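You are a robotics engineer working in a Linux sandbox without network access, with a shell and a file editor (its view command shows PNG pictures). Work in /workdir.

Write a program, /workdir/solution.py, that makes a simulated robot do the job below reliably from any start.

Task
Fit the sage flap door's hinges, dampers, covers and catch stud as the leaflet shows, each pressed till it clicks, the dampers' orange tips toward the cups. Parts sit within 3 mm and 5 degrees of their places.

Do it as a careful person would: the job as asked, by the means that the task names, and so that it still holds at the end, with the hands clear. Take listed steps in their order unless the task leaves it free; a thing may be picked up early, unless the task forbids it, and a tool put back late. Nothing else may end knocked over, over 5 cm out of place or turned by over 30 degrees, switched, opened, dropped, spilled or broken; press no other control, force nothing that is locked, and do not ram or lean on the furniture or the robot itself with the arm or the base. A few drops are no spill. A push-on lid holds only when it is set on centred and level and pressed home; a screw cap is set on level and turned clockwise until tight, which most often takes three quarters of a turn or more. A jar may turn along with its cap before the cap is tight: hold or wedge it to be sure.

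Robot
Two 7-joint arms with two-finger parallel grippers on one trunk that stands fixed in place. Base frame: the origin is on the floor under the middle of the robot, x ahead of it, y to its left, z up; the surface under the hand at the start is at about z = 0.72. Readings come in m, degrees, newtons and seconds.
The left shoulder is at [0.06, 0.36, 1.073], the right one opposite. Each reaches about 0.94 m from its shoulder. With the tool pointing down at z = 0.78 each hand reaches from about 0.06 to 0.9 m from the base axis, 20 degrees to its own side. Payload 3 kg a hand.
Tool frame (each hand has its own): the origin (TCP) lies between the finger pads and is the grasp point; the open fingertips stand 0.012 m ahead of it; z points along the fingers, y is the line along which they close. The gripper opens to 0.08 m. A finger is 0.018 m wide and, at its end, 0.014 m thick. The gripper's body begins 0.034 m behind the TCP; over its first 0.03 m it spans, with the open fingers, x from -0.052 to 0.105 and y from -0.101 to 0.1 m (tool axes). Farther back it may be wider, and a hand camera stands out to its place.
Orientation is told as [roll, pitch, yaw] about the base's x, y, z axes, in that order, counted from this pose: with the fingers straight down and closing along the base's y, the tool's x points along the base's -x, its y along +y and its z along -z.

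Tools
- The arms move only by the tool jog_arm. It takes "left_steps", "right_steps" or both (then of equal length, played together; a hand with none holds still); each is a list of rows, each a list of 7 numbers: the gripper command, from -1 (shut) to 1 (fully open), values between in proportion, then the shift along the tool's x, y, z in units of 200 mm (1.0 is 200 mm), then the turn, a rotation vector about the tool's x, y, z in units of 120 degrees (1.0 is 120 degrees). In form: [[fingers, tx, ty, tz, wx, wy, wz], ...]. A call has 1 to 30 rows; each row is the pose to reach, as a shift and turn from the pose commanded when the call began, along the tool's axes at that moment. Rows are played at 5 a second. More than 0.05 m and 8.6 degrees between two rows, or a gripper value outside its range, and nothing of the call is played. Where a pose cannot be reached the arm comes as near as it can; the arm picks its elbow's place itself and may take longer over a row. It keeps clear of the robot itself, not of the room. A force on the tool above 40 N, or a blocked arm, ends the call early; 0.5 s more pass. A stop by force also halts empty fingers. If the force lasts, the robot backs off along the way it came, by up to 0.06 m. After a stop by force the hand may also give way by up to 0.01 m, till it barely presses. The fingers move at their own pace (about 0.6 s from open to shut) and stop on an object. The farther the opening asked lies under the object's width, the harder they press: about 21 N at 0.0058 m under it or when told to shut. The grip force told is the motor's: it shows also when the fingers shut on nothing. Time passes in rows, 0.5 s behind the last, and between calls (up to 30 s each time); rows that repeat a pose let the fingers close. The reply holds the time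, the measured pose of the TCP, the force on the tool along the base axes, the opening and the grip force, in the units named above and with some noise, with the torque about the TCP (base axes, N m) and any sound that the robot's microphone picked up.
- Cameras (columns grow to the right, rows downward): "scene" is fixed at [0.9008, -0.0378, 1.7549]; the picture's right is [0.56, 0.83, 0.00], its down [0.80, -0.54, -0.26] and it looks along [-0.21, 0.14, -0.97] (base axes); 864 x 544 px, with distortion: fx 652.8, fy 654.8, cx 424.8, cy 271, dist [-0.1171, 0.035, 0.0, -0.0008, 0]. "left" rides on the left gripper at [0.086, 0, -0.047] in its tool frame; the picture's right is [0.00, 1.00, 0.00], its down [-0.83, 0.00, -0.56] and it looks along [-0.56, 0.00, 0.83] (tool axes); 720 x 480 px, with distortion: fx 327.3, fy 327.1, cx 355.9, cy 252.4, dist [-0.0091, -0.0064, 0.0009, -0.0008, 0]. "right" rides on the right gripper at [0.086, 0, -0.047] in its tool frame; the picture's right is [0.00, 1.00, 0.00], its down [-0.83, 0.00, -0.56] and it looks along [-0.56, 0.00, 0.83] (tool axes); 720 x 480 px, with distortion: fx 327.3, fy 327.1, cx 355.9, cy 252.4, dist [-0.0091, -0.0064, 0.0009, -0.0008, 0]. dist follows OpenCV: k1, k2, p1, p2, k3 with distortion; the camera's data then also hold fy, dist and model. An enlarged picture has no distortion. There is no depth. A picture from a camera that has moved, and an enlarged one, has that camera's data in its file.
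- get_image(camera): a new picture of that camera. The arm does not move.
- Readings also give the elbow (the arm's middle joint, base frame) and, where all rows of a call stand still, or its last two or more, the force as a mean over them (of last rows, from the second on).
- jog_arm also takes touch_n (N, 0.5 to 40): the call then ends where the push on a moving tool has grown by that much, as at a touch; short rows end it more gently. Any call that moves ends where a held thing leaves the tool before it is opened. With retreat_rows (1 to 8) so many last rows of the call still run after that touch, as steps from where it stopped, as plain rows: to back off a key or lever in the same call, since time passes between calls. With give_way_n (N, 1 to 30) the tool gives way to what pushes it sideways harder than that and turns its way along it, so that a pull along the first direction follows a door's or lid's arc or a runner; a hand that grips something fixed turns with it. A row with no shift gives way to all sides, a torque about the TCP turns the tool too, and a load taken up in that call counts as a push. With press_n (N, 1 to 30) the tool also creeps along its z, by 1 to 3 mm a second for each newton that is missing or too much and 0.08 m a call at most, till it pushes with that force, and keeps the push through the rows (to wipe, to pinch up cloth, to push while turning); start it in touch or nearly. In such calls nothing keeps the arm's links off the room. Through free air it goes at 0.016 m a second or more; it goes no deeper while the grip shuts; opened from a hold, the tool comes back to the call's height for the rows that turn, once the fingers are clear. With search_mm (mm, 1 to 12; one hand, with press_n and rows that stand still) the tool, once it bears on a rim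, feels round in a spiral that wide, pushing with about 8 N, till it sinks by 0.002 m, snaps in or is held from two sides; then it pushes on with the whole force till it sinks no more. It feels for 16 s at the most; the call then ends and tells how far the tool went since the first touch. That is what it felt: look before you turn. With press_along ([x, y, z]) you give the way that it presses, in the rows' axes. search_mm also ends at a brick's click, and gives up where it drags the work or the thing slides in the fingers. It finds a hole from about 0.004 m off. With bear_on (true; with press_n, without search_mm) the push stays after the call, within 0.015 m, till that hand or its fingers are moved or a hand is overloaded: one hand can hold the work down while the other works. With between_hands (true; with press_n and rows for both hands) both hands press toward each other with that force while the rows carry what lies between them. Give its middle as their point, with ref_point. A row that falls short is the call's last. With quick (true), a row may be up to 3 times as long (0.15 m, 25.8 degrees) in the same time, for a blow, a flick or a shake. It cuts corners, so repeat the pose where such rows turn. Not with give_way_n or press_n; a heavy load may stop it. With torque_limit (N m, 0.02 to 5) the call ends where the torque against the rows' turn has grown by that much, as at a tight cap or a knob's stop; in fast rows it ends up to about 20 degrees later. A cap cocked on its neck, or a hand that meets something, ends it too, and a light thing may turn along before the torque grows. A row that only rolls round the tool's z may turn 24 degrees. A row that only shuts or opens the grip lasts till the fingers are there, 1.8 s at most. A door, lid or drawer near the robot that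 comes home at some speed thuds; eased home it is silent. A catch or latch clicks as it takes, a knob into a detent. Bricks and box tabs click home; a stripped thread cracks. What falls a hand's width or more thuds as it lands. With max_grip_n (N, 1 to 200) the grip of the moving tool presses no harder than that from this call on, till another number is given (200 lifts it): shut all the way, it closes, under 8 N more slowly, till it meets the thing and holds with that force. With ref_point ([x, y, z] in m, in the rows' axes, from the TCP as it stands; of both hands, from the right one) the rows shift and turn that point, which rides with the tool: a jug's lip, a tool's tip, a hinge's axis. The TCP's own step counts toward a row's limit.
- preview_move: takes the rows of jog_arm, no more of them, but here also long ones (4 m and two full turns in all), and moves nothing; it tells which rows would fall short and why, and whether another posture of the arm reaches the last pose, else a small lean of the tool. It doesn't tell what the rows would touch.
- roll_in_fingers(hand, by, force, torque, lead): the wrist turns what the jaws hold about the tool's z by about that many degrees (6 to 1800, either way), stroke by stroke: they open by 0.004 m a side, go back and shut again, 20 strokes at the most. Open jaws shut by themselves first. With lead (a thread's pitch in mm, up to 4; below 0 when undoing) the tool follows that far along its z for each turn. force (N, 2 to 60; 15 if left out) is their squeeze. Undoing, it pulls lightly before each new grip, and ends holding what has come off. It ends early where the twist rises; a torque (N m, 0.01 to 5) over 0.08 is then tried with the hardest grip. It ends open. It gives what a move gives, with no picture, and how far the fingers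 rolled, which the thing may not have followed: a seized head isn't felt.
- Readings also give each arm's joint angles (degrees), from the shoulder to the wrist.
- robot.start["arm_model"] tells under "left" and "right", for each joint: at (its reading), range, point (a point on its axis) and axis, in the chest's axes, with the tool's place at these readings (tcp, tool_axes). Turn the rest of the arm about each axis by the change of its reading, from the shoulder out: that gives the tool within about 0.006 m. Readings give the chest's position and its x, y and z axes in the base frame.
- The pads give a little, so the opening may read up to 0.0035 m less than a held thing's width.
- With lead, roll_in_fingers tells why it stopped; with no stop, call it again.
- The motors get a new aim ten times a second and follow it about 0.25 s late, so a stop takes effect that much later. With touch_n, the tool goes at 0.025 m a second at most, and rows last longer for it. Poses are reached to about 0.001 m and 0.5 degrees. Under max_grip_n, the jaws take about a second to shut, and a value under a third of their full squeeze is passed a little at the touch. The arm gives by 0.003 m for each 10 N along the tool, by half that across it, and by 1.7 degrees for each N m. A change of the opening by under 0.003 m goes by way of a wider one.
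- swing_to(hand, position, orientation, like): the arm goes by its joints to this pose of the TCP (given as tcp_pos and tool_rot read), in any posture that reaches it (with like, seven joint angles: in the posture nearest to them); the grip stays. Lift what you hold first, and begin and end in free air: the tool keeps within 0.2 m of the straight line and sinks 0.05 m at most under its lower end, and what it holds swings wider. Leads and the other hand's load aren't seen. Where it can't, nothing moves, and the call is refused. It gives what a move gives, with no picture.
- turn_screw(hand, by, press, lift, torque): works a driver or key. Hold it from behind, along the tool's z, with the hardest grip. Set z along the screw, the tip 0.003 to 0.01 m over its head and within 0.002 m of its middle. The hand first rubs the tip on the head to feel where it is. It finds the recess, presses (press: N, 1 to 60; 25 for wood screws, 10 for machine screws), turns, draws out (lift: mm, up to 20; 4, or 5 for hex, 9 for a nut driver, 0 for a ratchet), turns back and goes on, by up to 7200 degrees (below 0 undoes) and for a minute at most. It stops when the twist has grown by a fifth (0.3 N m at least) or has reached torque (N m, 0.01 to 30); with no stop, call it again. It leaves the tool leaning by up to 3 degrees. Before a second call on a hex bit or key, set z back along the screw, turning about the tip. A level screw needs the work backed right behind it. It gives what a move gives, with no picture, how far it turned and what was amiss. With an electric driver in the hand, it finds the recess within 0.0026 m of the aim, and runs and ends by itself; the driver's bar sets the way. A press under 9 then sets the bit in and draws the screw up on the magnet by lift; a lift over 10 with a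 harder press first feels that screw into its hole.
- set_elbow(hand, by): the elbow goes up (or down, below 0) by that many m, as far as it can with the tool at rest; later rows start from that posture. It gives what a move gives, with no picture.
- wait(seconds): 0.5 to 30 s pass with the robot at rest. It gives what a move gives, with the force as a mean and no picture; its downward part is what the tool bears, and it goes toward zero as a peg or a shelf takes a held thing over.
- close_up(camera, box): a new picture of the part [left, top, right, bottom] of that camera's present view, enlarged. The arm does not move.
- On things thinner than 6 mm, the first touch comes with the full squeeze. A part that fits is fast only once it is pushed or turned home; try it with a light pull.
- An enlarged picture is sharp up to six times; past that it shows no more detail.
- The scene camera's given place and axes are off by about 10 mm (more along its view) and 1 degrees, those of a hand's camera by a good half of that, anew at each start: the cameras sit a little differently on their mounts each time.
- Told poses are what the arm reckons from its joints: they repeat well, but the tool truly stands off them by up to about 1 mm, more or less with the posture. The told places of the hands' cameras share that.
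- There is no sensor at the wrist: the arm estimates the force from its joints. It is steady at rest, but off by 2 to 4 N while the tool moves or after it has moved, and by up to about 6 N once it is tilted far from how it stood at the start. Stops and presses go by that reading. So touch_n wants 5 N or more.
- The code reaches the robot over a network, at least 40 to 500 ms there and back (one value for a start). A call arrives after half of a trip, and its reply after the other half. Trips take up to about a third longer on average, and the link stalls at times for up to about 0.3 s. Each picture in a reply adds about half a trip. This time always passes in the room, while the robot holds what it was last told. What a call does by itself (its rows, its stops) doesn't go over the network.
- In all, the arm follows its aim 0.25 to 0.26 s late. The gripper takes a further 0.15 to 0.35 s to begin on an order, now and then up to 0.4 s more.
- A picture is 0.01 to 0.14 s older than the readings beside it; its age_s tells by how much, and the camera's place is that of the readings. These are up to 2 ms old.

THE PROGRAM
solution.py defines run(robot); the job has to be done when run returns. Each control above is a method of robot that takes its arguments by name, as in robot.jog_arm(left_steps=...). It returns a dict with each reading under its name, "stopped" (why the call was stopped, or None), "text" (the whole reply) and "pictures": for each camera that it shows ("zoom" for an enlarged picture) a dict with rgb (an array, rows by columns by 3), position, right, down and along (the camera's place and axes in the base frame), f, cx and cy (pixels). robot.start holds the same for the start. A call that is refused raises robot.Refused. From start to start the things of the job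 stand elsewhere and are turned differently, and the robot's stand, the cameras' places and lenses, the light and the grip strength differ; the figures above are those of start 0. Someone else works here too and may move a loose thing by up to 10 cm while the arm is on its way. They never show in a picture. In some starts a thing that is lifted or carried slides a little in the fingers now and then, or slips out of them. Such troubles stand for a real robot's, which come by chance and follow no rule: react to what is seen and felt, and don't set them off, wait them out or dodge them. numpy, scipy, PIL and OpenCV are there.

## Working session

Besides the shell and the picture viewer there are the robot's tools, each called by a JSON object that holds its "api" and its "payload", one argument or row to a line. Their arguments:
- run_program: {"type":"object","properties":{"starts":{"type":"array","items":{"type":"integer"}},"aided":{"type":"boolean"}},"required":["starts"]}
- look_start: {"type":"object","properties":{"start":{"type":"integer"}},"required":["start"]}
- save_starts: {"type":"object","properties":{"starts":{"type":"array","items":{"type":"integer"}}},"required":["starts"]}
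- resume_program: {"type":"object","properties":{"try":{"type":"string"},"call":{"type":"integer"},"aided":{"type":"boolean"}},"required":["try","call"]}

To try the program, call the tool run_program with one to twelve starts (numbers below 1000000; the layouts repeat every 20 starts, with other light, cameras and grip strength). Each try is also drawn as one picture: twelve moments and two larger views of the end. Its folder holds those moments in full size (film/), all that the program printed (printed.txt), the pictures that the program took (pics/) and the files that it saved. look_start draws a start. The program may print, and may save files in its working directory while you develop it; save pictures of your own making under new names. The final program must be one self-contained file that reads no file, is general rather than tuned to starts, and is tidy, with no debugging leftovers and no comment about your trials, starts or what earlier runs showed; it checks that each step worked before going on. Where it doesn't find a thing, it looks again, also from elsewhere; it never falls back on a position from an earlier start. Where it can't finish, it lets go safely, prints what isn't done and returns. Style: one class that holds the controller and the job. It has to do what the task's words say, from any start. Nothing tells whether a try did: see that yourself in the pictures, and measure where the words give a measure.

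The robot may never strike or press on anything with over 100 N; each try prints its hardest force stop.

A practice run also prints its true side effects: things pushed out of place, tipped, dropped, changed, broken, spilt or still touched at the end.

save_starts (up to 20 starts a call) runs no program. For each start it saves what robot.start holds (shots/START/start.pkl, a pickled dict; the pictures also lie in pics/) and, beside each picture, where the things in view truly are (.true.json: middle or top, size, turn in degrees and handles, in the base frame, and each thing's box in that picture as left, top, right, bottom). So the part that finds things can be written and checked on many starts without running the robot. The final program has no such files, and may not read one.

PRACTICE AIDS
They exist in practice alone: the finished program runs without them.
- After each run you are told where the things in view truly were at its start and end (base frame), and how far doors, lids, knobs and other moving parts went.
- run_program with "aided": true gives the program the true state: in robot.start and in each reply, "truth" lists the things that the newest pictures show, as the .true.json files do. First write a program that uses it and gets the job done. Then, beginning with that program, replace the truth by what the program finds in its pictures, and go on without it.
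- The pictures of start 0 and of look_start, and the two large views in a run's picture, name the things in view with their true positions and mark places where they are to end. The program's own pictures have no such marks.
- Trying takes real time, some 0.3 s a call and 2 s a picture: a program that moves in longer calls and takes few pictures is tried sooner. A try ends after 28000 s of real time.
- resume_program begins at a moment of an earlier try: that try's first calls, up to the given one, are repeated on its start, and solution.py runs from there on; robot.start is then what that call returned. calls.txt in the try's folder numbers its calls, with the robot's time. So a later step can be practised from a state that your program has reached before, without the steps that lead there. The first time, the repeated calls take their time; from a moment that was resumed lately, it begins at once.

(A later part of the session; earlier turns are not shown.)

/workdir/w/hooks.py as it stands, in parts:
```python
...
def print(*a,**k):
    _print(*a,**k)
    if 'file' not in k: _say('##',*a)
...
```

{"api": "run_program", "payload": {
  "starts": [308,309,310,311,312,313,314,322]
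}}

```text
start 308: the program ran to its end; ended at 552 s after 327 calls; force stops 0; side effects: none; picture: runs/052_start308/film.png
truly, at the start (base frame, m): sage flap door middle [0.646, 0.141, 0.731], turned -48.0 degrees; press-in hinge middle [0.393, 0.259, 0.746], turned -45.0 degrees; soft-close damper middle [0.455, 0.131, 0.731], turned 109.0 degrees; arm cover middle [0.391, 0.119, 0.727], turned -128.0 degrees; press-in hinge middle [0.485, 0.351, 0.746], turned -45.0 degrees; soft-close damper middle [0.29, 0.181, 0.731], turned -171.0 degrees; arm cover middle [0.497, 0.072, 0.727], turned -6.0 degrees; catch stud middle [0.576, 0.424, 0.73], turned -126.0 degrees; surge cartridge middle [0.94, -0.113, 0.732], turned -45.0 degrees; flap door leaflet middle [0.841, 0.34, 0.794], turned -47.0 degrees; yellow socket breaker middle [1.039, -0.029, 0.761], turned -45.0 degrees
truly, at the end (base frame, m): sage flap door middle [0.646, 0.141, 0.731], turned -48.0 degrees; press-in hinge middle [0.642, 0.293, 0.749], turned -48.0 degrees; soft-close damper middle [0.632, 0.283, 0.768], turned -48.0 degrees; arm cover middle [0.662, 0.31, 0.762], turned -49.0 degrees; press-in hinge middle [0.796, 0.121, 0.749], turned -48.0 degrees; soft-close damper middle [0.786, 0.112, 0.768], turned -48.0 degrees; arm cover middle [0.816, 0.139, 0.762], turned -48.0 degrees; catch stud middle [0.599, 0.099, 0.741], turned -114.0 degrees
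Setback: the damper slipped out of the fingers.
Setback: the cover slipped out of the fingers.
All parts are fitted.

start 309: the program ran to its end; ended at 597 s after 357 calls; force stops 0; side effects: none; picture: runs/052_start309/film.png
truly, at the start (base frame, m): sage flap door middle [0.536, -0.164, 0.731], turned -100.0 degrees; press-in hinge middle [0.461, 0.105, 0.746], turned -90.0 degrees; soft-close damper middle [0.352, 0.042, 0.731], turned 162.0 degrees; arm cover middle [0.352, -0.422, 0.727], turned 72.0 degrees; press-in hinge middle [0.572, 0.132, 0.738], turned -172.0 degrees; soft-close damper middle [0.341, -0.128, 0.731], turned -104.0 degrees; arm cover middle [0.356, -0.063, 0.727], turned -140.0 degrees; catch stud middle [0.374, -0.199, 0.73], turned -104.0 degrees; surge cartridge middle [0.585, -0.545, 0.732], turned -90.0 degrees; yellow socket breaker middle [0.714, -0.555, 0.761], turned -90.0 degrees; flap door leaflet middle [0.885, -0.191, 0.794], turned -97.0 degrees
truly, at the end (base frame, m): sage flap door middle [0.537, -0.164, 0.731], turned -99.0 degrees; press-in hinge middle [0.616, -0.294, 0.749], turned -100.0 degrees; soft-close damper middle [0.64, -0.064, 0.768], turned -99.0 degrees; arm cover middle [0.642, -0.298, 0.762], turned 80.0 degrees; press-in hinge middle [0.654, -0.066, 0.749], turned -99.0 degrees; soft-close damper middle [0.603, -0.291, 0.768], turned -99.0 degrees; arm cover middle [0.68, -0.071, 0.762], turned -99.0 degrees; catch stud middle [0.476, -0.154, 0.741], turned -113.0 degrees
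Setback: the damper isn't where it was seen.
Setback: the door isn't where it was.
All parts are fitted.

start 310: the program ran to its end; ended at 541 s after 313 calls; force stops 0; side effects: none; picture: runs/052_start310/film.png
truly, at the start (base frame, m): sage flap door middle [0.755, -0.095, 0.731], turned 134.0 degrees; press-in hinge middle [0.464, 0.046, 0.746], turned -45.0 degrees; soft-close damper middle [0.487, -0.04, 0.731], turned 107.0 degrees; arm cover middle [0.365, -0.041, 0.727], turned -38.0 degrees; press-in hinge middle [0.605, 0.115, 0.744], turned 5.0 degrees; soft-close damper middle [0.688, -0.24, 0.731], turned 114.0 degrees; arm cover middle [0.547, -0.157, 0.727], turned -108.0 degrees; catch stud middle [0.457, -0.13, 0.73], turned -160.0 degrees; flap door leaflet middle [0.922, 0.19, 0.794], turned -41.0 degrees
truly, at the end (base frame, m): sage flap door middle [0.755, -0.095, 0.731], turned 134.0 degrees; press-in hinge middle [0.762, -0.246, 0.749], turned 133.0 degrees; soft-close damper middle [0.772, -0.237, 0.768], turned 134.0 degrees; arm cover middle [0.585, -0.098, 0.762], turned -46.0 degrees; press-in hinge middle [0.604, -0.08, 0.749], turned 134.0 degrees; soft-close damper middle [0.614, -0.071, 0.768], turned 133.0 degrees; arm cover middle [0.743, -0.264, 0.762], turned 134.0 degrees; catch stud middle [0.8, -0.052, 0.741], turned -146.0 degrees
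Setback: the damper isn't where it was seen.
All parts are fitted.

start 311: the program ran to its end; ended at 804 s after 394 calls; force stops 0; side effects: none; picture: runs/052_start311/film.png
truly, at the start (base frame, m): sage flap door middle [0.764, -0.04, 0.731], turned -44.0 degrees; press-in hinge middle [0.499, 0.082, 0.746], turned -45.0 degrees; soft-close damper middle [0.507, -0.061, 0.731], turned -16.0 degrees; arm cover middle [0.625, -0.098, 0.729], turned 163.0 degrees; press-in hinge middle [0.591, 0.174, 0.746], turned -45.0 degrees; soft-close damper middle [0.541, -0.131, 0.731], turned 160.0 degrees; arm cover middle [0.723, -0.217, 0.727], turned 70.0 degrees; catch stud middle [0.398, 0.022, 0.73], turned 87.0 degrees
truly, at the end (base frame, m): sage flap door middle [0.68, -0.101, 0.731], turned -71.0 degrees; press-in hinge middle [0.737, 0.04, 0.749], turned -71.0 degrees; soft-close damper middle [0.724, 0.035, 0.768], turned -71.0 degrees; arm cover middle [0.762, 0.048, 0.762], turned -71.0 degrees; press-in hinge middle [0.811, -0.178, 0.749], turned -71.0 degrees; soft-close damper middle [0.798, -0.182, 0.768], turned -71.0 degrees; arm cover middle [0.836, -0.17, 0.762], turned 109.0 degrees; catch stud middle [0.622, -0.121, 0.741], turned 75.0 degrees
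All parts are fitted.

start 312: the program ran to its end; ended at 533 s after 303 calls; force stops 0; side effects: none; picture: runs/052_start312/film.png
truly, at the start (base frame, m): sage flap door middle [0.636, 0.069, 0.731], turned 135.0 degrees; press-in hinge middle [0.358, 0.223, 0.746], turned -45.0 degrees; soft-close damper middle [0.339, 0.104, 0.731], turned 127.0 degrees; arm cover middle [0.538, -0.022, 0.727], turned -28.0 degrees; press-in hinge middle [0.45, 0.315, 0.746], turned -45.0 degrees; soft-close damper middle [0.407, 0.088, 0.731], turned -1.0 degrees; arm cover middle [0.448, 0.036, 0.727], turned 29.0 degrees; catch stud middle [0.45, 0.207, 0.732], turned -157.0 degrees
truly, at the end (base frame, m): sage flap door middle [0.636, 0.069, 0.731], turned 135.0 degrees; press-in hinge middle [0.485, 0.08, 0.749], turned 135.0 degrees; soft-close damper middle [0.658, -0.072, 0.768], turned 135.0 degrees; arm cover middle [0.63, -0.101, 0.762], turned -45.0 degrees; press-in hinge middle [0.648, -0.082, 0.749], turned 135.0 degrees; soft-close damper middle [0.494, 0.089, 0.768], turned 135.0 degrees; arm cover middle [0.466, 0.061, 0.762], turned 135.0 degrees; catch stud middle [0.68, 0.113, 0.741], turned -171.0 degrees
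All parts are fitted.

start 313: the program ran to its end; ended at 625 s after 303 calls; force stops 0; side effects: none; picture: runs/052_start313/film.png
truly, at the start (base frame, m): sage flap door middle [0.653, 0.121, 0.731], turned -43.0 degrees; press-in hinge middle [0.393, 0.259, 0.746], turned -45.0 degrees; soft-close damper middle [0.4, 0.162, 0.731], turned -56.0 degrees; arm cover middle [0.54, 0.02, 0.727], turned -174.0 degrees; press-in hinge middle [0.509, 0.407, 0.738], turned 107.0 degrees; soft-close damper middle [0.636, -0.096, 0.731], turned -117.0 degrees; arm cover middle [0.688, -0.153, 0.727], turned 140.0 degrees; catch stud middle [0.425, 0.104, 0.73], turned 14.0 degrees; surge cartridge middle [0.94, -0.113, 0.732], turned -45.0 degrees; green earth bar middle [0.992, -0.182, 0.731], turned -45.0 degrees
truly, at the end (base frame, m): sage flap door middle [0.653, 0.121, 0.731], turned -43.0 degrees; press-in hinge middle [0.637, 0.272, 0.749], turned -43.0 degrees; soft-close damper middle [0.796, 0.105, 0.768], turned -43.0 degrees; arm cover middle [0.655, 0.291, 0.762], turned 137.0 degrees; press-in hinge middle [0.805, 0.115, 0.749], turned -43.0 degrees; soft-close damper middle [0.627, 0.262, 0.768], turned -43.0 degrees; arm cover middle [0.823, 0.135, 0.762], turned 137.0 degrees; catch stud middle [0.611, 0.076, 0.741], turned 0.0 degrees
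All parts are fitted.

start 314: the program ran to its end; ended at 585 s after 327 calls; force stops 0; side effects: none; picture: runs/052_start314/film.png
truly, at the start (base frame, m): sage flap door middle [0.616, 0.04, 0.731], turned -44.0 degrees; press-in hinge middle [0.358, 0.153, 0.746], turned -45.0 degrees; soft-close damper middle [0.367, 0.251, 0.731], turned 136.0 degrees; arm cover middle [0.56, -0.17, 0.727], turned -162.0 degrees; press-in hinge middle [0.45, 0.244, 0.746], turned -45.0 degrees; soft-close damper middle [0.616, -0.202, 0.731], turned 89.0 degrees; arm cover middle [0.496, -0.036, 0.729], turned -37.0 degrees; catch stud middle [0.534, -0.112, 0.73], turned 131.0 degrees; flap door leaflet middle [0.801, 0.236, 0.794], turned -46.0 degrees
truly, at the end (base frame, m): sage flap door middle [0.616, 0.04, 0.731], turned -44.0 degrees; press-in hinge middle [0.602, 0.191, 0.749], turned -44.0 degrees; soft-close damper middle [0.758, 0.021, 0.768], turned -43.0 degrees; arm cover middle [0.786, 0.05, 0.762], turned -44.0 degrees; press-in hinge middle [0.768, 0.031, 0.749], turned -44.0 degrees; soft-close damper middle [0.593, 0.181, 0.768], turned -44.0 degrees; arm cover middle [0.621, 0.21, 0.762], turned -44.0 degrees; catch stud middle [0.573, -0.005, 0.741], turned 117.0 degrees
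All parts are fitted.

start 322: the program ran to its end; ended at 665 s after 316 calls; force stops 0; side effects: none; picture: runs/052_start322/film.png
truly, at the start (base frame, m): sage flap door middle [0.702, -0.058, 0.731], turned -43.0 degrees; press-in hinge middle [0.383, -0.032, 0.733], turned 50.0 degrees; soft-close damper middle [0.678, -0.306, 0.731], turned 38.0 degrees; arm cover middle [0.553, -0.161, 0.727], turned -14.0 degrees; press-in hinge middle [0.52, 0.174, 0.746], turned -45.0 degrees; soft-close damper middle [0.753, -0.294, 0.731], turned -149.0 degrees; arm cover middle [0.48, -0.019, 0.729], turned 137.0 degrees; catch stud middle [0.54, -0.075, 0.73], turned -161.0 degrees; flap door leaflet middle [0.823, 0.238, 0.794], turned -41.0 degrees
truly, at the end (base frame, m): sage flap door middle [0.672, -0.057, 0.731], turned -66.0 degrees; press-in hinge middle [0.81, -0.122, 0.749], turned -67.0 degrees; soft-close damper middle [0.703, 0.082, 0.768], turned -66.0 degrees; arm cover middle [0.834, -0.112, 0.762], turned -67.0 degrees; press-in hinge middle [0.716, 0.088, 0.749], turned -66.0 degrees; soft-close damper middle [0.797, -0.128, 0.768], turned -67.0 degrees; arm cover middle [0.74, 0.099, 0.762], turned 114.0 degrees; catch stud middle [0.616, -0.083, 0.741], turned -167.0 degrees
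All parts are fitted.
```

{"api": "run_program", "payload": {
  "starts": [315,316,317,318,319,320,325,327]
}}

```text
start 315: the program ran to its end; ended at 573 s after 319 calls; force stops 0; side effects: none; picture: runs/053_start315/film.png
truly, at the start (base frame, m): sage flap door middle [0.613, -0.042, 0.731], turned -51.0 degrees; press-in hinge middle [0.393, 0.117, 0.746], turned -45.0 degrees; soft-close damper middle [0.489, -0.167, 0.731], turned -151.0 degrees; arm cover middle [0.553, -0.195, 0.727], turned 149.0 degrees; press-in hinge middle [0.485, 0.209, 0.746], turned -45.0 degrees; soft-close damper middle [0.414, -0.052, 0.731], turned -123.0 degrees; arm cover middle [0.571, -0.249, 0.727], turned 29.0 degrees; catch stud middle [0.28, 0.06, 0.73], turned -75.0 degrees; flap door leaflet middle [0.852, 0.174, 0.794], turned -44.0 degrees
truly, at the end (base frame, m): sage flap door middle [0.613, -0.042, 0.731], turned -51.0 degrees; press-in hinge middle [0.617, 0.11, 0.749], turned -50.0 degrees; soft-close damper middle [0.752, -0.077, 0.768], turned -50.0 degrees; arm cover middle [0.637, 0.127, 0.762], turned 129.0 degrees; press-in hinge middle [0.763, -0.068, 0.749], turned -51.0 degrees; soft-close damper middle [0.606, 0.102, 0.768], turned -50.0 degrees; arm cover middle [0.783, -0.052, 0.762], turned -51.0 degrees; catch stud middle [0.565, -0.081, 0.741], turned -66.0 degrees
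Setback: the damper isn't where it was seen.
All parts are fitted.

start 316: the program ran to its end; ended at 676 s after 356 calls; force stops 0; side effects: none; picture: runs/053_start316/film.png
truly, at the start (base frame, m): sage flap door middle [0.696, -0.05, 0.731], turned -51.0 degrees; press-in hinge middle [0.325, 0.059, 0.733], turned -17.0 degrees; soft-close damper middle [0.566, -0.138, 0.731], turned -159.0 degrees; arm cover middle [0.463, -0.036, 0.727], turned 161.0 degrees; press-in hinge middle [0.52, 0.174, 0.746], turned -45.0 degrees; soft-close damper middle [0.473, -0.097, 0.731], turned -32.0 degrees; arm cover middle [0.778, -0.295, 0.727], turned 115.0 degrees; catch stud middle [0.603, -0.225, 0.73], turned -57.0 degrees
truly, at the end (base frame, m): sage flap door middle [0.677, -0.057, 0.731], turned -65.0 degrees; press-in hinge middle [0.815, -0.12, 0.749], turned -65.0 degrees; soft-close damper middle [0.803, -0.126, 0.768], turned -65.0 degrees; arm cover middle [0.743, 0.1, 0.762], turned 115.0 degrees; press-in hinge middle [0.719, 0.089, 0.749], turned -66.0 degrees; soft-close damper middle [0.707, 0.083, 0.768], turned -65.0 degrees; arm cover middle [0.839, -0.109, 0.762], turned 115.0 degrees; catch stud middle [0.621, -0.082, 0.741], turned -62.0 degrees
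Setback: the damper isn't where it was seen.
All parts are fitted.

start 317: the program ran to its end; ended at 586 s after 316 calls; force stops 0; side effects: none; picture: runs/053_start317/film.png
truly, at the start (base frame, m): sage flap door middle [0.498, -0.154, 0.731], turned 90.0 degrees; press-in hinge middle [0.411, 0.155, 0.746], turned -90.0 degrees; soft-close damper middle [0.299, 0.031, 0.731], turned -98.0 degrees; arm cover middle [0.362, 0.075, 0.727], turned 172.0 degrees; press-in hinge middle [0.268, 0.12, 0.733], turned 170.0 degrees; soft-close damper middle [0.358, -0.079, 0.731], turned 3.0 degrees; arm cover middle [0.274, -0.11, 0.727], turned 14.0 degrees; catch stud middle [0.313, 0.21, 0.73], turned 140.0 degrees; surge cartridge middle [0.535, -0.495, 0.732], turned -90.0 degrees; yellow socket breaker middle [0.664, -0.505, 0.761], turned -90.0 degrees; green light breaker middle [0.664, -0.555, 0.761], turned -90.0 degrees; black leakage switch middle [0.775, -0.44, 0.761], turned -90.0 degrees; green earth bar middle [0.523, -0.58, 0.731], turned -90.0 degrees; purple hob breaker middle [0.664, -0.605, 0.761], turned -90.0 degrees; busbar comb middle [0.578, -0.615, 0.735], turned -90.0 degrees; surge protector base middle [0.775, -0.5, 0.749], turned -90.0 degrees
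truly, at the end (base frame, m): sage flap door middle [0.497, -0.154, 0.731], turned 90.0 degrees; press-in hinge middle [0.398, -0.269, 0.749], turned 90.0 degrees; soft-close damper middle [0.412, -0.039, 0.768], turned 90.0 degrees; arm cover middle [0.372, -0.039, 0.762], turned 90.0 degrees; press-in hinge middle [0.398, -0.039, 0.749], turned 90.0 degrees; soft-close damper middle [0.412, -0.269, 0.768], turned 90.0 degrees; arm cover middle [0.372, -0.269, 0.762], turned 90.0 degrees; catch stud middle [0.559, -0.154, 0.741], turned 111.0 degrees; blue neutral bar middle [0.523, -0.68, 0.731], turned -90.0 degrees; green earth bar middle [0.523, -0.58, 0.731], turned -90.0 degrees
All parts are fitted.

start 318: the program ran to its end; ended at 769 s after 370 calls; force stops 0; side effects: none; picture: runs/053_start318/film.png
truly, at the start (base frame, m): sage flap door middle [0.727, 0.064, 0.731], turned -45.0 degrees; press-in hinge middle [0.464, 0.188, 0.746], turned -45.0 degrees; soft-close damper middle [0.56, -0.06, 0.731], turned 43.0 degrees; arm cover middle [0.5, 0.024, 0.727], turned 46.0 degrees; press-in hinge middle [0.556, 0.28, 0.746], turned -45.0 degrees; soft-close damper middle [0.42, 0.056, 0.731], turned 82.0 degrees; arm cover middle [0.816, -0.181, 0.727], turned -22.0 degrees; catch stud middle [0.623, 0.262, 0.732], turned -60.0 degrees; flap door leaflet middle [0.904, 0.326, 0.794], turned -29.0 degrees
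truly, at the end (base frame, m): sage flap door middle [0.65, 0.008, 0.731], turned -72.0 degrees; press-in hinge middle [0.708, 0.149, 0.749], turned -71.0 degrees; soft-close damper middle [0.695, 0.144, 0.768], turned -71.0 degrees; arm cover middle [0.733, 0.157, 0.762], turned 109.0 degrees; press-in hinge middle [0.781, -0.07, 0.749], turned -72.0 degrees; soft-close damper middle [0.768, -0.074, 0.768], turned -72.0 degrees; arm cover middle [0.806, -0.062, 0.762], turned -72.0 degrees; catch stud middle [0.591, -0.011, 0.741], turned -72.0 degrees
All parts are fitted.

start 319: the program ran to its end; ended at 516 s after 288 calls; force stops 0; side effects: none; picture: runs/053_start319/film.png
truly, at the start (base frame, m): sage flap door middle [0.631, 0.012, 0.731], turned -48.0 degrees; press-in hinge middle [0.358, 0.153, 0.746], turned -45.0 degrees; soft-close damper middle [0.494, -0.133, 0.731], turned -129.0 degrees; arm cover middle [0.512, -0.067, 0.727], turned -70.0 degrees; press-in hinge middle [0.45, 0.244, 0.746], turned -45.0 degrees; soft-close damper middle [0.374, -0.015, 0.731], turned -109.0 degrees; arm cover middle [0.582, -0.21, 0.727], turned 142.0 degrees; catch stud middle [0.458, -0.024, 0.73], turned -151.0 degrees
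truly, at the end (base frame, m): sage flap door middle [0.632, 0.013, 0.731], turned -48.0 degrees; press-in hinge middle [0.628, 0.165, 0.749], turned -48.0 degrees; soft-close damper middle [0.773, -0.015, 0.768], turned -48.0 degrees; arm cover middle [0.648, 0.183, 0.762], turned -48.0 degrees; press-in hinge middle [0.783, -0.005, 0.749], turned -48.0 degrees; soft-close damper middle [0.618, 0.156, 0.768], turned -48.0 degrees; arm cover middle [0.802, 0.012, 0.762], turned 133.0 degrees; catch stud middle [0.586, -0.029, 0.741], turned -138.0 degrees
All parts are fitted.

start 320: the program ran to its end; ended at 812 s after 371 calls; force stops 0; side effects: none; picture: runs/053_start320/film.png
truly, at the start (base frame, m): sage flap door middle [0.725, 0.0, 0.731], turned -41.0 degrees; press-in hinge middle [0.464, 0.117, 0.746], turned -45.0 degrees; soft-close damper middle [0.555, -0.079, 0.731], turned -133.0 degrees; arm cover middle [0.451, -0.039, 0.727], turned -19.0 degrees; press-in hinge middle [0.556, 0.209, 0.746], turned -45.0 degrees; soft-close damper middle [0.584, -0.149, 0.731], turned -127.0 degrees; arm cover middle [0.76, -0.252, 0.727], turned -15.0 degrees; catch stud middle [0.347, 0.055, 0.73], turned -108.0 degrees; flap door leaflet middle [0.938, 0.234, 0.794], turned -36.0 degrees
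truly, at the end (base frame, m): sage flap door middle [0.69, -0.03, 0.731], turned -67.0 degrees; press-in hinge middle [0.737, 0.115, 0.749], turned -67.0 degrees; soft-close damper middle [0.724, 0.109, 0.768], turned -67.0 degrees; arm cover middle [0.761, 0.125, 0.762], turned -67.0 degrees; press-in hinge middle [0.826, -0.098, 0.749], turned -67.0 degrees; soft-close damper middle [0.813, -0.103, 0.768], turned -67.0 degrees; arm cover middle [0.85, -0.088, 0.762], turned 113.0 degrees; catch stud middle [0.633, -0.054, 0.741], turned -115.0 degrees
All parts are fitted.

start 325: the program ran to its end; ended at 737 s after 360 calls; force stops 0; side effects: none; picture: runs/053_start325/film.png
truly, at the start (base frame, m): sage flap door middle [0.775, -0.061, 0.731], turned -53.0 degrees; press-in hinge middle [0.545, -0.078, 0.733], turned 48.0 degrees; soft-close damper middle [0.355, 0.059, 0.731], turned 71.0 degrees; arm cover middle [0.431, -0.006, 0.727], turned -149.0 degrees; press-in hinge middle [0.607, 0.162, 0.735], turned 5.0 degrees; soft-close damper middle [0.507, 0.003, 0.731], turned 150.0 degrees; arm cover middle [0.587, -0.181, 0.727], turned 44.0 degrees; catch stud middle [0.426, 0.237, 0.73], turned 158.0 degrees
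truly, at the end (base frame, m): sage flap door middle [0.708, -0.092, 0.731], turned -76.0 degrees; press-in hinge middle [0.832, -0.179, 0.749], turned -75.0 degrees; soft-close damper middle [0.819, -0.182, 0.768], turned -75.0 degrees; arm cover middle [0.857, -0.172, 0.762], turned 104.0 degrees; press-in hinge middle [0.776, 0.044, 0.749], turned -76.0 degrees; soft-close damper middle [0.762, 0.04, 0.768], turned -76.0 degrees; arm cover middle [0.801, 0.05, 0.762], turned 104.0 degrees; catch stud middle [0.648, -0.107, 0.741], turned 52.0 degrees
All parts are fitted.

start 327: the program ran to its end; ended at 806 s after 427 calls; force stops 0; side effects: none; picture: runs/053_start327/film.png
truly, at the start (base frame, m): sage flap door middle [0.695, 0.046, 0.731], turned -46.0 degrees; press-in hinge middle [0.464, 0.188, 0.746], turned -45.0 degrees; soft-close damper middle [0.434, 0.262, 0.731], turned -99.0 degrees; arm cover middle [0.568, -0.003, 0.727], turned 48.0 degrees; press-in hinge middle [0.556, 0.28, 0.746], turned -45.0 degrees; soft-close damper middle [0.591, -0.063, 0.731], turned -3.0 degrees; arm cover middle [0.686, -0.198, 0.727], turned -175.0 degrees; catch stud middle [0.522, 0.023, 0.73], turned -81.0 degrees; flap door leaflet middle [0.892, 0.295, 0.794], turned -46.0 degrees
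truly, at the end (base frame, m): sage flap door middle [0.667, 0.031, 0.731], turned -72.0 degrees; press-in hinge middle [0.727, 0.171, 0.749], turned -72.0 degrees; soft-close damper middle [0.784, -0.052, 0.768], turned -72.0 degrees; arm cover middle [0.752, 0.179, 0.762], turned 108.0 degrees; press-in hinge middle [0.797, -0.048, 0.749], turned -72.0 degrees; soft-close damper middle [0.714, 0.167, 0.768], turned -72.0 degrees; arm cover middle [0.822, -0.04, 0.762], turned -72.0 degrees; catch stud middle [0.608, 0.012, 0.741], turned -93.0 degrees
All parts are fitted.
```

```bash
cd /workdir; cmp solution.py old/solution_1400.py && echo same; ls runs/053_start327; cat > w/t36.py <<'E'
import numpy as np
# door x y yaw | h d c h d c (x y yaw) | stud x y   (mm, from the runs' true end poses)
T={308:"646 141 -48 642 293 -48 632 283 -48 662 310 -49 796 121 -48 786 112 -48 816 139 -48 599 99",
309:"537 -164 -99 616 -294 -100 640 -64 -99 642 -298 80 654 -66 -99 603 -291 -99 680 -71 -99 476 -154",
310:"755 -95 134 762 -246 133 772 -237 134 585 -98 -46 604 -80 134 614 -71 133 743 -264 134 800 -52",
311:"680 -101 -71 737 40 -71 724 35 -71 762 48 -71 811 -178 -71 798 -182 -71 836 -170 109 622 -121",
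312:"636 69 135 485 80 135 658 -72 135 630 -101 -45 648 -82 135 494 89 135 466 61 135 680 113",
313:"653 121 -43 637 272 -43 796 105 -43 655 291 137 805 115 -43 627 262 -43 823 135 137 611 76",
314:"616 40 -44 602 191 -44 758 21 -43 786 50 -44 768 31 -44 593 181 -44 621 210 -44 573 -5",
322:"672 -57 -66 810 -122 -67 703 82 -66 834 -112 -67 716 88 -66 797 -128 -67 740 99 114 616 -83",
315:"613 -42 -51 617 110 -50 752 -77 -50 637 127 129 763 -68 -51 606 102 -50 783 -52 -51 565 -81",
316:"677 -57 -65 815 -120 -65 803 -126 -65 743 100 115 719 89 -66 707 83 -65 839 -109 115 621 -82",
317:"497 -154 90 398 -269 90 412 -39 90 372 -39 90 398 -39 90 412 -269 90 372 -269 90 559 -154",
318:"650 8 -72 708 149 -71 695 144 -71 733 157 109 781 -70 -72 768 -74 -72 806 -62 -72 591 -11",
319:"632 13 -48 628 165 -48 773 -15 -48 648 183 -48 783 -5 -48 618 156 -48 802 12 133 586 -29",
320:"690 -30 -67 737 115 -67 724 109 -67 761 125 -67 826 -98 -67 813 -103 -67 850 -88 113 633 -54",
325:"708 -92 -76 832 -179 -75 819 -182 -75 857 -172 104 776 44 -76 762 40 -76 801 50 104 648 -107",
327:"667 31 -72 727 171 -72 714 167 -72 752 179 108 797 -48 -72 784 -52 -72 822 -40 -72 608 12"}
P={k:[] for k in 'hdcs'}; A={k:[] for k in 'hdc'}
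for s,t in T.items():
    v=np.array(t.split(),float); d=v[:2]; parts=v[3:21].reshape(6,3)
    u=parts[0,:2]-parts[3,:2]; yaw=np.degrees(np.arctan2(u[1],u[0])); yaw=v[2]+(yaw-v[2]+90)%180-90
    c,n=np.cos(np.radians(yaw)),np.sin(np.radians(yaw)); R=np.array([[c,-n],[n,c]])
    for k,p in zip('hdchdc',parts):
        q=(p[:2]-d)@R; P[k].append([abs(q[0]),q[1]]); m=180 if k=='c' else 360; A[k].append(abs((p[2]-v[2]+m/2)%m-m/2))
    P['s'].append((v[21:]-d)@R)
for k in P:
    p=np.array(P[k]); print(k,np.median(p,0).round(1),'worst mm',np.linalg.norm(p-np.median(p,0),axis=1).max().round(1),'worst deg',max(A.get(k,[0])))
E
python3 w/t36.py; grep -n "^CUPS\|^STUD_HOLE\|^SITES\|seat" src/b_kit.py
```

```text
same
calls.txt
film
film.png
pics
printed.txt
solution.py
h [115.   99.3] worst mm 1.2 worst deg 1.0
d [115.   85.5] worst mm 1.2 worst deg 1.0
c [115.1 125.5] worst mm 1.3 worst deg 1.0
s [  0.  -61.9] worst mm 1.1 worst deg 0
9:CUPS = [np.array([side * 115.0, 68.5, 0]) for side in (-1, 1)]
10:STUD_HOLE = np.array([0, -62.0, 0])
125:# The seats on the door in the leaflet's order, and the turns that leave a part the same.
126:SITES = [SimpleNamespace(name=f"{kind} {number}", kind=kind, seat=pose((cup + on_hinge) * MM))
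130:SITES.append(SimpleNamespace(name="stud", kind="stud", seat=pose(STUD_HOLE * MM)))
```

View /workdir/runs/053_start327/film.png

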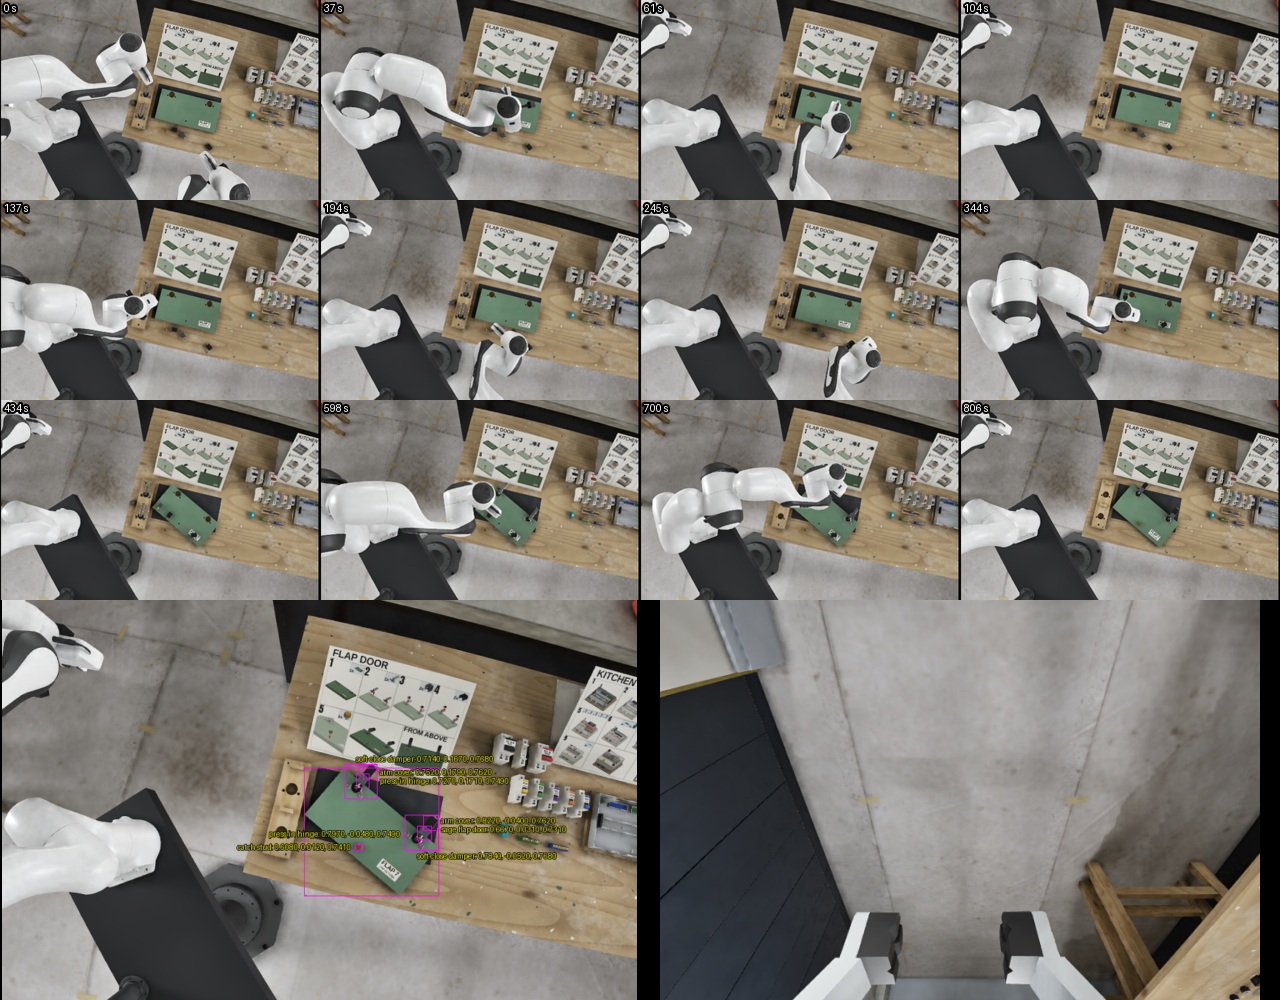

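{"api": "run_program", "payload": {
  "starts": [302,321,323,324,326,342]
}}

```text
start 302: the program ran to its end; ended at 553 s after 316 calls; force stops 0; side effects: none; picture: runs/054_start302/film.png
truly, at the start (base frame, m): sage flap door middle [0.702, -0.058, 0.731], turned -43.0 degrees; press-in hinge middle [0.383, -0.032, 0.733], turned 50.0 degrees; soft-close damper middle [0.678, -0.306, 0.731], turned 38.0 degrees; arm cover middle [0.553, -0.161, 0.727], turned -14.0 degrees; press-in hinge middle [0.52, 0.174, 0.746], turned -45.0 degrees; soft-close damper middle [0.753, -0.294, 0.731], turned -149.0 degrees; arm cover middle [0.48, -0.019, 0.729], turned 137.0 degrees; catch stud middle [0.54, -0.075, 0.73], turned -161.0 degrees; flap door leaflet middle [0.823, 0.238, 0.794], turned -41.0 degrees
truly, at the end (base frame, m): sage flap door middle [0.673, -0.058, 0.731], turned -65.0 degrees; press-in hinge middle [0.811, -0.121, 0.749], turned -65.0 degrees; soft-close damper middle [0.703, 0.082, 0.768], turned -65.0 degrees; arm cover middle [0.835, -0.11, 0.762], turned -65.0 degrees; press-in hinge middle [0.715, 0.088, 0.749], turned -66.0 degrees; soft-close damper middle [0.799, -0.127, 0.768], turned -65.0 degrees; arm cover middle [0.739, 0.099, 0.762], turned 115.0 degrees; catch stud middle [0.617, -0.084, 0.741], turned -167.0 degrees
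All parts are fitted.

start 321: the program ran to its end; ended at 527 s after 297 calls; force stops 0; side effects: none; picture: runs/054_start321/film.png
truly, at the start (base frame, m): sage flap door middle [0.51, -0.116, 0.731], turned -91.0 degrees; press-in hinge middle [0.411, 0.155, 0.746], turned -90.0 degrees; soft-close damper middle [0.293, -0.156, 0.731], turned -7.0 degrees; arm cover middle [0.331, -0.318, 0.727], turned -61.0 degrees; press-in hinge middle [0.541, 0.155, 0.746], turned -90.0 degrees; soft-close damper middle [0.306, 0.033, 0.731], turned 85.0 degrees; arm cover middle [0.373, 0.07, 0.729], turned 32.0 degrees; catch stud middle [0.25, 0.064, 0.73], turned 59.0 degrees; black leakage switch middle [0.775, -0.44, 0.761], turned -90.0 degrees; yellow socket breaker middle [0.664, -0.505, 0.761], turned -90.0 degrees; flap door leaflet middle [0.785, -0.034, 0.794], turned -88.0 degrees; surge cartridge middle [0.535, -0.495, 0.732], turned -90.0 degrees; surge protector base middle [0.775, -0.5, 0.749], turned -90.0 degrees; green light breaker middle [0.664, -0.555, 0.761], turned -90.0 degrees; red main switch middle [0.775, -0.56, 0.761], turned -90.0 degrees; purple hob breaker middle [0.664, -0.605, 0.761], turned -90.0 degrees
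truly, at the end (base frame, m): sage flap door middle [0.51, -0.116, 0.731], turned -91.0 degrees; press-in hinge middle [0.61, -0.002, 0.749], turned -91.0 degrees; soft-close damper middle [0.594, -0.231, 0.768], turned -90.0 degrees; arm cover middle [0.636, -0.002, 0.762], turned -91.0 degrees; press-in hinge middle [0.608, -0.231, 0.749], turned -90.0 degrees; soft-close damper middle [0.596, -0.001, 0.768], turned -91.0 degrees; arm cover middle [0.634, -0.232, 0.762], turned 89.0 degrees; catch stud middle [0.448, -0.115, 0.741], turned 58.0 degrees; blue neutral bar middle [0.523, -0.68, 0.731], turned -90.0 degrees; green earth bar middle [0.523, -0.58, 0.731], turned -90.0 degrees
All parts are fitted.

start 323: the program ran to its end; ended at 650 s after 321 calls; force stops 0; side effects: none; picture: runs/054_start323/film.png
truly, at the start (base frame, m): sage flap door middle [0.634, -0.02, 0.731], turned -37.0 degrees; press-in hinge middle [0.393, 0.117, 0.746], turned -45.0 degrees; soft-close damper middle [0.287, 0.048, 0.731], turned -165.0 degrees; arm cover middle [0.484, -0.123, 0.727], turned 47.0 degrees; press-in hinge middle [0.485, 0.209, 0.746], turned -45.0 degrees; soft-close damper middle [0.434, -0.076, 0.731], turned -2.0 degrees; arm cover middle [0.618, -0.243, 0.727], turned 67.0 degrees; catch stud middle [0.522, -0.159, 0.73], turned 15.0 degrees; flap door leaflet middle [0.867, 0.235, 0.794], turned -42.0 degrees; surge cartridge middle [0.94, -0.255, 0.732], turned -45.0 degrees
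truly, at the end (base frame, m): sage flap door middle [0.634, -0.02, 0.731], turned -37.0 degrees; press-in hinge middle [0.602, 0.129, 0.749], turned -37.0 degrees; soft-close damper middle [0.777, -0.021, 0.768], turned -37.0 degrees; arm cover middle [0.618, 0.149, 0.762], turned -37.0 degrees; press-in hinge middle [0.785, -0.01, 0.749], turned -37.0 degrees; soft-close damper middle [0.594, 0.118, 0.768], turned -37.0 degrees; arm cover middle [0.801, 0.011, 0.762], turned 143.0 degrees; catch stud middle [0.596, -0.069, 0.741], turned 8.0 degrees
All parts are fitted.

start 324: the program ran to its end; ended at 466 s after 281 calls; force stops 0; side effects: none; picture: runs/054_start324/film.png
truly, at the start (base frame, m): sage flap door middle [0.621, 0.02, 0.731], turned -42.0 degrees; press-in hinge middle [0.313, 0.065, 0.738], turned 4.0 degrees; soft-close damper middle [0.457, -0.031, 0.731], turned 175.0 degrees; arm cover middle [0.419, -0.071, 0.727], turned -116.0 degrees; press-in hinge middle [0.45, 0.244, 0.746], turned -45.0 degrees; soft-close damper middle [0.541, -0.124, 0.731], turned 6.0 degrees; arm cover middle [0.585, -0.208, 0.727], turned -2.0 degrees; catch stud middle [0.473, -0.092, 0.73], turned 7.0 degrees; flap door leaflet middle [0.815, 0.252, 0.794], turned -48.0 degrees
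truly, at the end (base frame, m): sage flap door middle [0.621, 0.02, 0.731], turned -42.0 degrees; press-in hinge middle [0.772, 0.016, 0.749], turned -42.0 degrees; soft-close damper middle [0.763, 0.006, 0.768], turned -42.0 degrees; arm cover middle [0.62, 0.19, 0.762], turned -42.0 degrees; press-in hinge middle [0.602, 0.17, 0.749], turned -42.0 degrees; soft-close damper middle [0.593, 0.16, 0.768], turned -42.0 degrees; arm cover middle [0.79, 0.036, 0.762], turned -42.0 degrees; catch stud middle [0.579, -0.026, 0.741], turned -5.0 degrees
All parts are fitted.

start 326: the program ran to its end; ended at 539 s after 309 calls; force stops 0; side effects: none; picture: runs/054_start326/film.png
truly, at the start (base frame, m): sage flap door middle [0.667, -0.066, 0.731], turned 146.0 degrees; press-in hinge middle [0.438, 0.2, 0.738], turned -122.0 degrees; soft-close damper middle [0.425, -0.079, 0.731], turned 93.0 degrees; arm cover middle [0.424, 0.02, 0.727], turned 174.0 degrees; press-in hinge middle [0.512, 0.29, 0.733], turned 70.0 degrees; soft-close damper middle [0.52, -0.182, 0.731], turned 25.0 degrees; arm cover middle [0.578, -0.23, 0.727], turned -29.0 degrees; catch stud middle [0.266, 0.037, 0.73], turned -80.0 degrees; flap door leaflet middle [0.877, 0.205, 0.794], turned -35.0 degrees; surge cartridge middle [0.94, -0.255, 0.732], turned -45.0 degrees
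truly, at the end (base frame, m): sage flap door middle [0.667, -0.065, 0.731], turned 146.0 degrees; press-in hinge middle [0.516, -0.082, 0.749], turned 146.0 degrees; soft-close damper middle [0.524, -0.071, 0.768], turned 146.0 degrees; arm cover middle [0.501, -0.104, 0.762], turned 145.0 degrees; press-in hinge middle [0.706, -0.212, 0.749], turned 146.0 degrees; soft-close damper middle [0.714, -0.201, 0.768], turned 146.0 degrees; arm cover middle [0.692, -0.234, 0.762], turned -34.0 degrees; catch stud middle [0.702, -0.014, 0.741], turned -143.0 degrees
All parts are fitted.

start 342: the program ran to its end; ended at 657 s after 353 calls; force stops 0; side effects: none; picture: runs/054_start342/film.png
truly, at the start (base frame, m): sage flap door middle [0.702, -0.058, 0.731], turned -43.0 degrees; press-in hinge middle [0.383, -0.032, 0.733], turned 50.0 degrees; soft-close damper middle [0.678, -0.306, 0.731], turned 38.0 degrees; arm cover middle [0.553, -0.161, 0.727], turned -14.0 degrees; press-in hinge middle [0.52, 0.174, 0.746], turned -45.0 degrees; soft-close damper middle [0.753, -0.294, 0.731], turned -149.0 degrees; arm cover middle [0.48, -0.019, 0.729], turned 137.0 degrees; catch stud middle [0.54, -0.075, 0.73], turned -161.0 degrees; flap door leaflet middle [0.823, 0.238, 0.794], turned -41.0 degrees
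truly, at the end (base frame, m): sage flap door middle [0.673, -0.057, 0.731], turned -65.0 degrees; press-in hinge middle [0.811, -0.119, 0.749], turned -65.0 degrees; soft-close damper middle [0.702, 0.083, 0.768], turned -65.0 degrees; arm cover middle [0.835, -0.108, 0.762], turned -65.0 degrees; press-in hinge middle [0.714, 0.089, 0.749], turned -65.0 degrees; soft-close damper middle [0.799, -0.125, 0.768], turned -65.0 degrees; arm cover middle [0.738, 0.1, 0.762], turned 115.0 degrees; catch stud middle [0.616, -0.083, 0.741], turned -167.0 degrees
Setback: the damper slipped out of the fingers.
All parts are fitted.
```

{"api": "run_program", "payload": {
  "starts": [345,347,348,351,358,369]
}}

```text
start 345: the program ran to its end; ended at 774 s after 403 calls; force stops 0; side effects: none; picture: runs/055_start345/film.png
truly, at the start (base frame, m): sage flap door middle [0.775, -0.061, 0.731], turned -53.0 degrees; press-in hinge middle [0.545, -0.078, 0.733], turned 48.0 degrees; soft-close damper middle [0.355, 0.059, 0.731], turned 71.0 degrees; arm cover middle [0.431, -0.006, 0.727], turned -149.0 degrees; press-in hinge middle [0.607, 0.162, 0.735], turned 5.0 degrees; soft-close damper middle [0.507, 0.003, 0.731], turned 150.0 degrees; arm cover middle [0.587, -0.181, 0.727], turned 44.0 degrees; catch stud middle [0.426, 0.237, 0.73], turned 158.0 degrees; flap door leaflet middle [0.938, 0.216, 0.794], turned -53.0 degrees
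truly, at the end (base frame, m): sage flap door middle [0.71, -0.092, 0.731], turned -75.0 degrees; press-in hinge middle [0.835, -0.177, 0.749], turned -75.0 degrees; soft-close damper middle [0.822, -0.18, 0.768], turned -75.0 degrees; arm cover middle [0.801, 0.052, 0.762], turned -75.0 degrees; press-in hinge middle [0.775, 0.045, 0.749], turned -75.0 degrees; soft-close damper middle [0.762, 0.041, 0.768], turned -75.0 degrees; arm cover middle [0.861, -0.17, 0.762], turned 106.0 degrees; catch stud middle [0.65, -0.108, 0.741], turned 53.0 degrees
All parts are fitted.

start 347: the program ran to its end; ended at 957 s after 483 calls; force stops 0; side effects: none; picture: runs/055_start347/film.png
truly, at the start (base frame, m): sage flap door middle [0.695, 0.046, 0.731], turned -46.0 degrees; press-in hinge middle [0.464, 0.188, 0.746], turned -45.0 degrees; soft-close damper middle [0.434, 0.262, 0.731], turned -99.0 degrees; arm cover middle [0.568, -0.003, 0.727], turned 48.0 degrees; press-in hinge middle [0.556, 0.28, 0.746], turned -45.0 degrees; soft-close damper middle [0.591, -0.063, 0.731], turned -3.0 degrees; arm cover middle [0.686, -0.198, 0.727], turned -175.0 degrees; catch stud middle [0.522, 0.023, 0.73], turned -81.0 degrees; flap door leaflet middle [0.892, 0.295, 0.794], turned -46.0 degrees
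truly, at the end (base frame, m): sage flap door middle [0.666, 0.029, 0.731], turned -73.0 degrees; press-in hinge middle [0.727, 0.168, 0.749], turned -73.0 degrees; soft-close damper middle [0.781, -0.056, 0.768], turned -73.0 degrees; arm cover middle [0.752, 0.176, 0.762], turned 107.0 degrees; press-in hinge middle [0.795, -0.051, 0.749], turned -73.0 degrees; soft-close damper middle [0.714, 0.164, 0.768], turned -73.0 degrees; arm cover middle [0.82, -0.044, 0.762], turned -73.0 degrees; catch stud middle [0.607, 0.011, 0.741], turned -94.0 degrees
Setback: the fingers met something at the damper.
All parts are fitted.

start 348: the program ran to its end; ended at 804 s after 425 calls; force stops 0; side effects: none; picture: runs/055_start348/film.png
truly, at the start (base frame, m): sage flap door middle [0.646, 0.141, 0.731], turned -48.0 degrees; press-in hinge middle [0.393, 0.259, 0.746], turned -45.0 degrees; soft-close damper middle [0.455, 0.131, 0.731], turned 109.0 degrees; arm cover middle [0.391, 0.119, 0.727], turned -128.0 degrees; press-in hinge middle [0.485, 0.351, 0.746], turned -45.0 degrees; soft-close damper middle [0.29, 0.181, 0.731], turned -171.0 degrees; arm cover middle [0.497, 0.072, 0.727], turned -6.0 degrees; catch stud middle [0.576, 0.424, 0.73], turned -126.0 degrees; surge cartridge middle [0.94, -0.113, 0.732], turned -45.0 degrees
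truly, at the end (base frame, m): sage flap door middle [0.646, 0.14, 0.731], turned -48.0 degrees; press-in hinge middle [0.643, 0.292, 0.749], turned -48.0 degrees; soft-close damper middle [0.787, 0.112, 0.768], turned -48.0 degrees; arm cover middle [0.816, 0.139, 0.762], turned -47.0 degrees; press-in hinge middle [0.797, 0.122, 0.749], turned -48.0 degrees; soft-close damper middle [0.633, 0.283, 0.768], turned -48.0 degrees; arm cover middle [0.662, 0.31, 0.762], turned -48.0 degrees; catch stud middle [0.6, 0.099, 0.741], turned -37.0 degrees
Setback: the damper slipped out of the fingers.
Setback: the fingers met something at the damper.
Setback: the stud slipped out of the fingers.
All parts are fitted.

start 351: the program ran to its end; ended at 1011 s after 434 calls; force stops 0; side effects: none; picture: runs/055_start351/film.png
truly, at the start (base frame, m): sage flap door middle [0.764, -0.04, 0.731], turned -44.0 degrees; press-in hinge middle [0.499, 0.082, 0.746], turned -45.0 degrees; soft-close damper middle [0.507, -0.061, 0.731], turned -16.0 degrees; arm cover middle [0.625, -0.098, 0.729], turned 163.0 degrees; press-in hinge middle [0.591, 0.174, 0.746], turned -45.0 degrees; soft-close damper middle [0.541, -0.131, 0.731], turned 160.0 degrees; arm cover middle [0.723, -0.217, 0.727], turned 70.0 degrees; catch stud middle [0.398, 0.022, 0.73], turned 87.0 degrees
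truly, at the end (base frame, m): sage flap door middle [0.681, -0.101, 0.731], turned -71.0 degrees; press-in hinge middle [0.736, 0.04, 0.749], turned -70.0 degrees; soft-close damper middle [0.723, 0.036, 0.768], turned -70.0 degrees; arm cover middle [0.837, -0.167, 0.762], turned -70.0 degrees; press-in hinge middle [0.813, -0.176, 0.749], turned -70.0 degrees; soft-close damper middle [0.8, -0.181, 0.768], turned -70.0 degrees; arm cover middle [0.761, 0.049, 0.762], turned 109.0 degrees; catch stud middle [0.622, -0.122, 0.741], turned 76.0 degrees
Setback: the cover isn't where it was seen.
All parts are fitted.

start 358: the program ran to its end; ended at 1003 s after 478 calls; force stops 0; side effects: none; picture: runs/055_start358/film.png
truly, at the start (base frame, m): sage flap door middle [0.727, 0.064, 0.731], turned -45.0 degrees; press-in hinge middle [0.464, 0.188, 0.746], turned -45.0 degrees; soft-close damper middle [0.56, -0.06, 0.731], turned 43.0 degrees; arm cover middle [0.5, 0.024, 0.727], turned 46.0 degrees; press-in hinge middle [0.556, 0.28, 0.746], turned -45.0 degrees; soft-close damper middle [0.42, 0.056, 0.731], turned 82.0 degrees; arm cover middle [0.816, -0.181, 0.727], turned -22.0 degrees; catch stud middle [0.623, 0.262, 0.732], turned -60.0 degrees
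truly, at the end (base frame, m): sage flap door middle [0.65, 0.009, 0.731], turned -72.0 degrees; press-in hinge middle [0.709, 0.15, 0.749], turned -72.0 degrees; soft-close damper middle [0.696, 0.145, 0.768], turned -72.0 degrees; arm cover middle [0.734, 0.158, 0.762], turned 108.0 degrees; press-in hinge middle [0.781, -0.069, 0.749], turned -72.0 degrees; soft-close damper middle [0.768, -0.073, 0.768], turned -71.0 degrees; arm cover middle [0.806, -0.061, 0.762], turned -71.0 degrees; catch stud middle [0.592, -0.01, 0.741], turned -72.0 degrees
Setback: the damper isn't where it was seen.
Setback: the damper slipped out of the fingers.
Setback: the fingers met something at the damper.
All parts are fitted.

start 369: the program ran to its end; ended at 600 s after 318 calls; force stops 0; side effects: none; picture: runs/055_start369/film.png
truly, at the start (base frame, m): sage flap door middle [0.536, -0.164, 0.731], turned -100.0 degrees; press-in hinge middle [0.461, 0.105, 0.746], turned -90.0 degrees; soft-close damper middle [0.352, 0.042, 0.731], turned 162.0 degrees; arm cover middle [0.352, -0.422, 0.727], turned 72.0 degrees; press-in hinge middle [0.572, 0.131, 0.738], turned -172.0 degrees; soft-close damper middle [0.341, -0.128, 0.731], turned -104.0 degrees; arm cover middle [0.356, -0.063, 0.727], turned -140.0 degrees; catch stud middle [0.374, -0.199, 0.73], turned -104.0 degrees; surge cartridge middle [0.585, -0.545, 0.732], turned -90.0 degrees; flap door leaflet middle [0.885, -0.191, 0.794], turned -97.0 degrees
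truly, at the end (base frame, m): sage flap door middle [0.536, -0.163, 0.731], turned -100.0 degrees; press-in hinge middle [0.615, -0.293, 0.749], turned -99.0 degrees; soft-close damper middle [0.64, -0.064, 0.768], turned -100.0 degrees; arm cover middle [0.641, -0.298, 0.762], turned 81.0 degrees; press-in hinge middle [0.653, -0.067, 0.749], turned -100.0 degrees; soft-close damper middle [0.601, -0.291, 0.768], turned -99.0 degrees; arm cover middle [0.679, -0.071, 0.762], turned -99.0 degrees; catch stud middle [0.475, -0.153, 0.741], turned -114.0 degrees
Setback: the damper slipped out of the fingers.
All parts are fitted.
```

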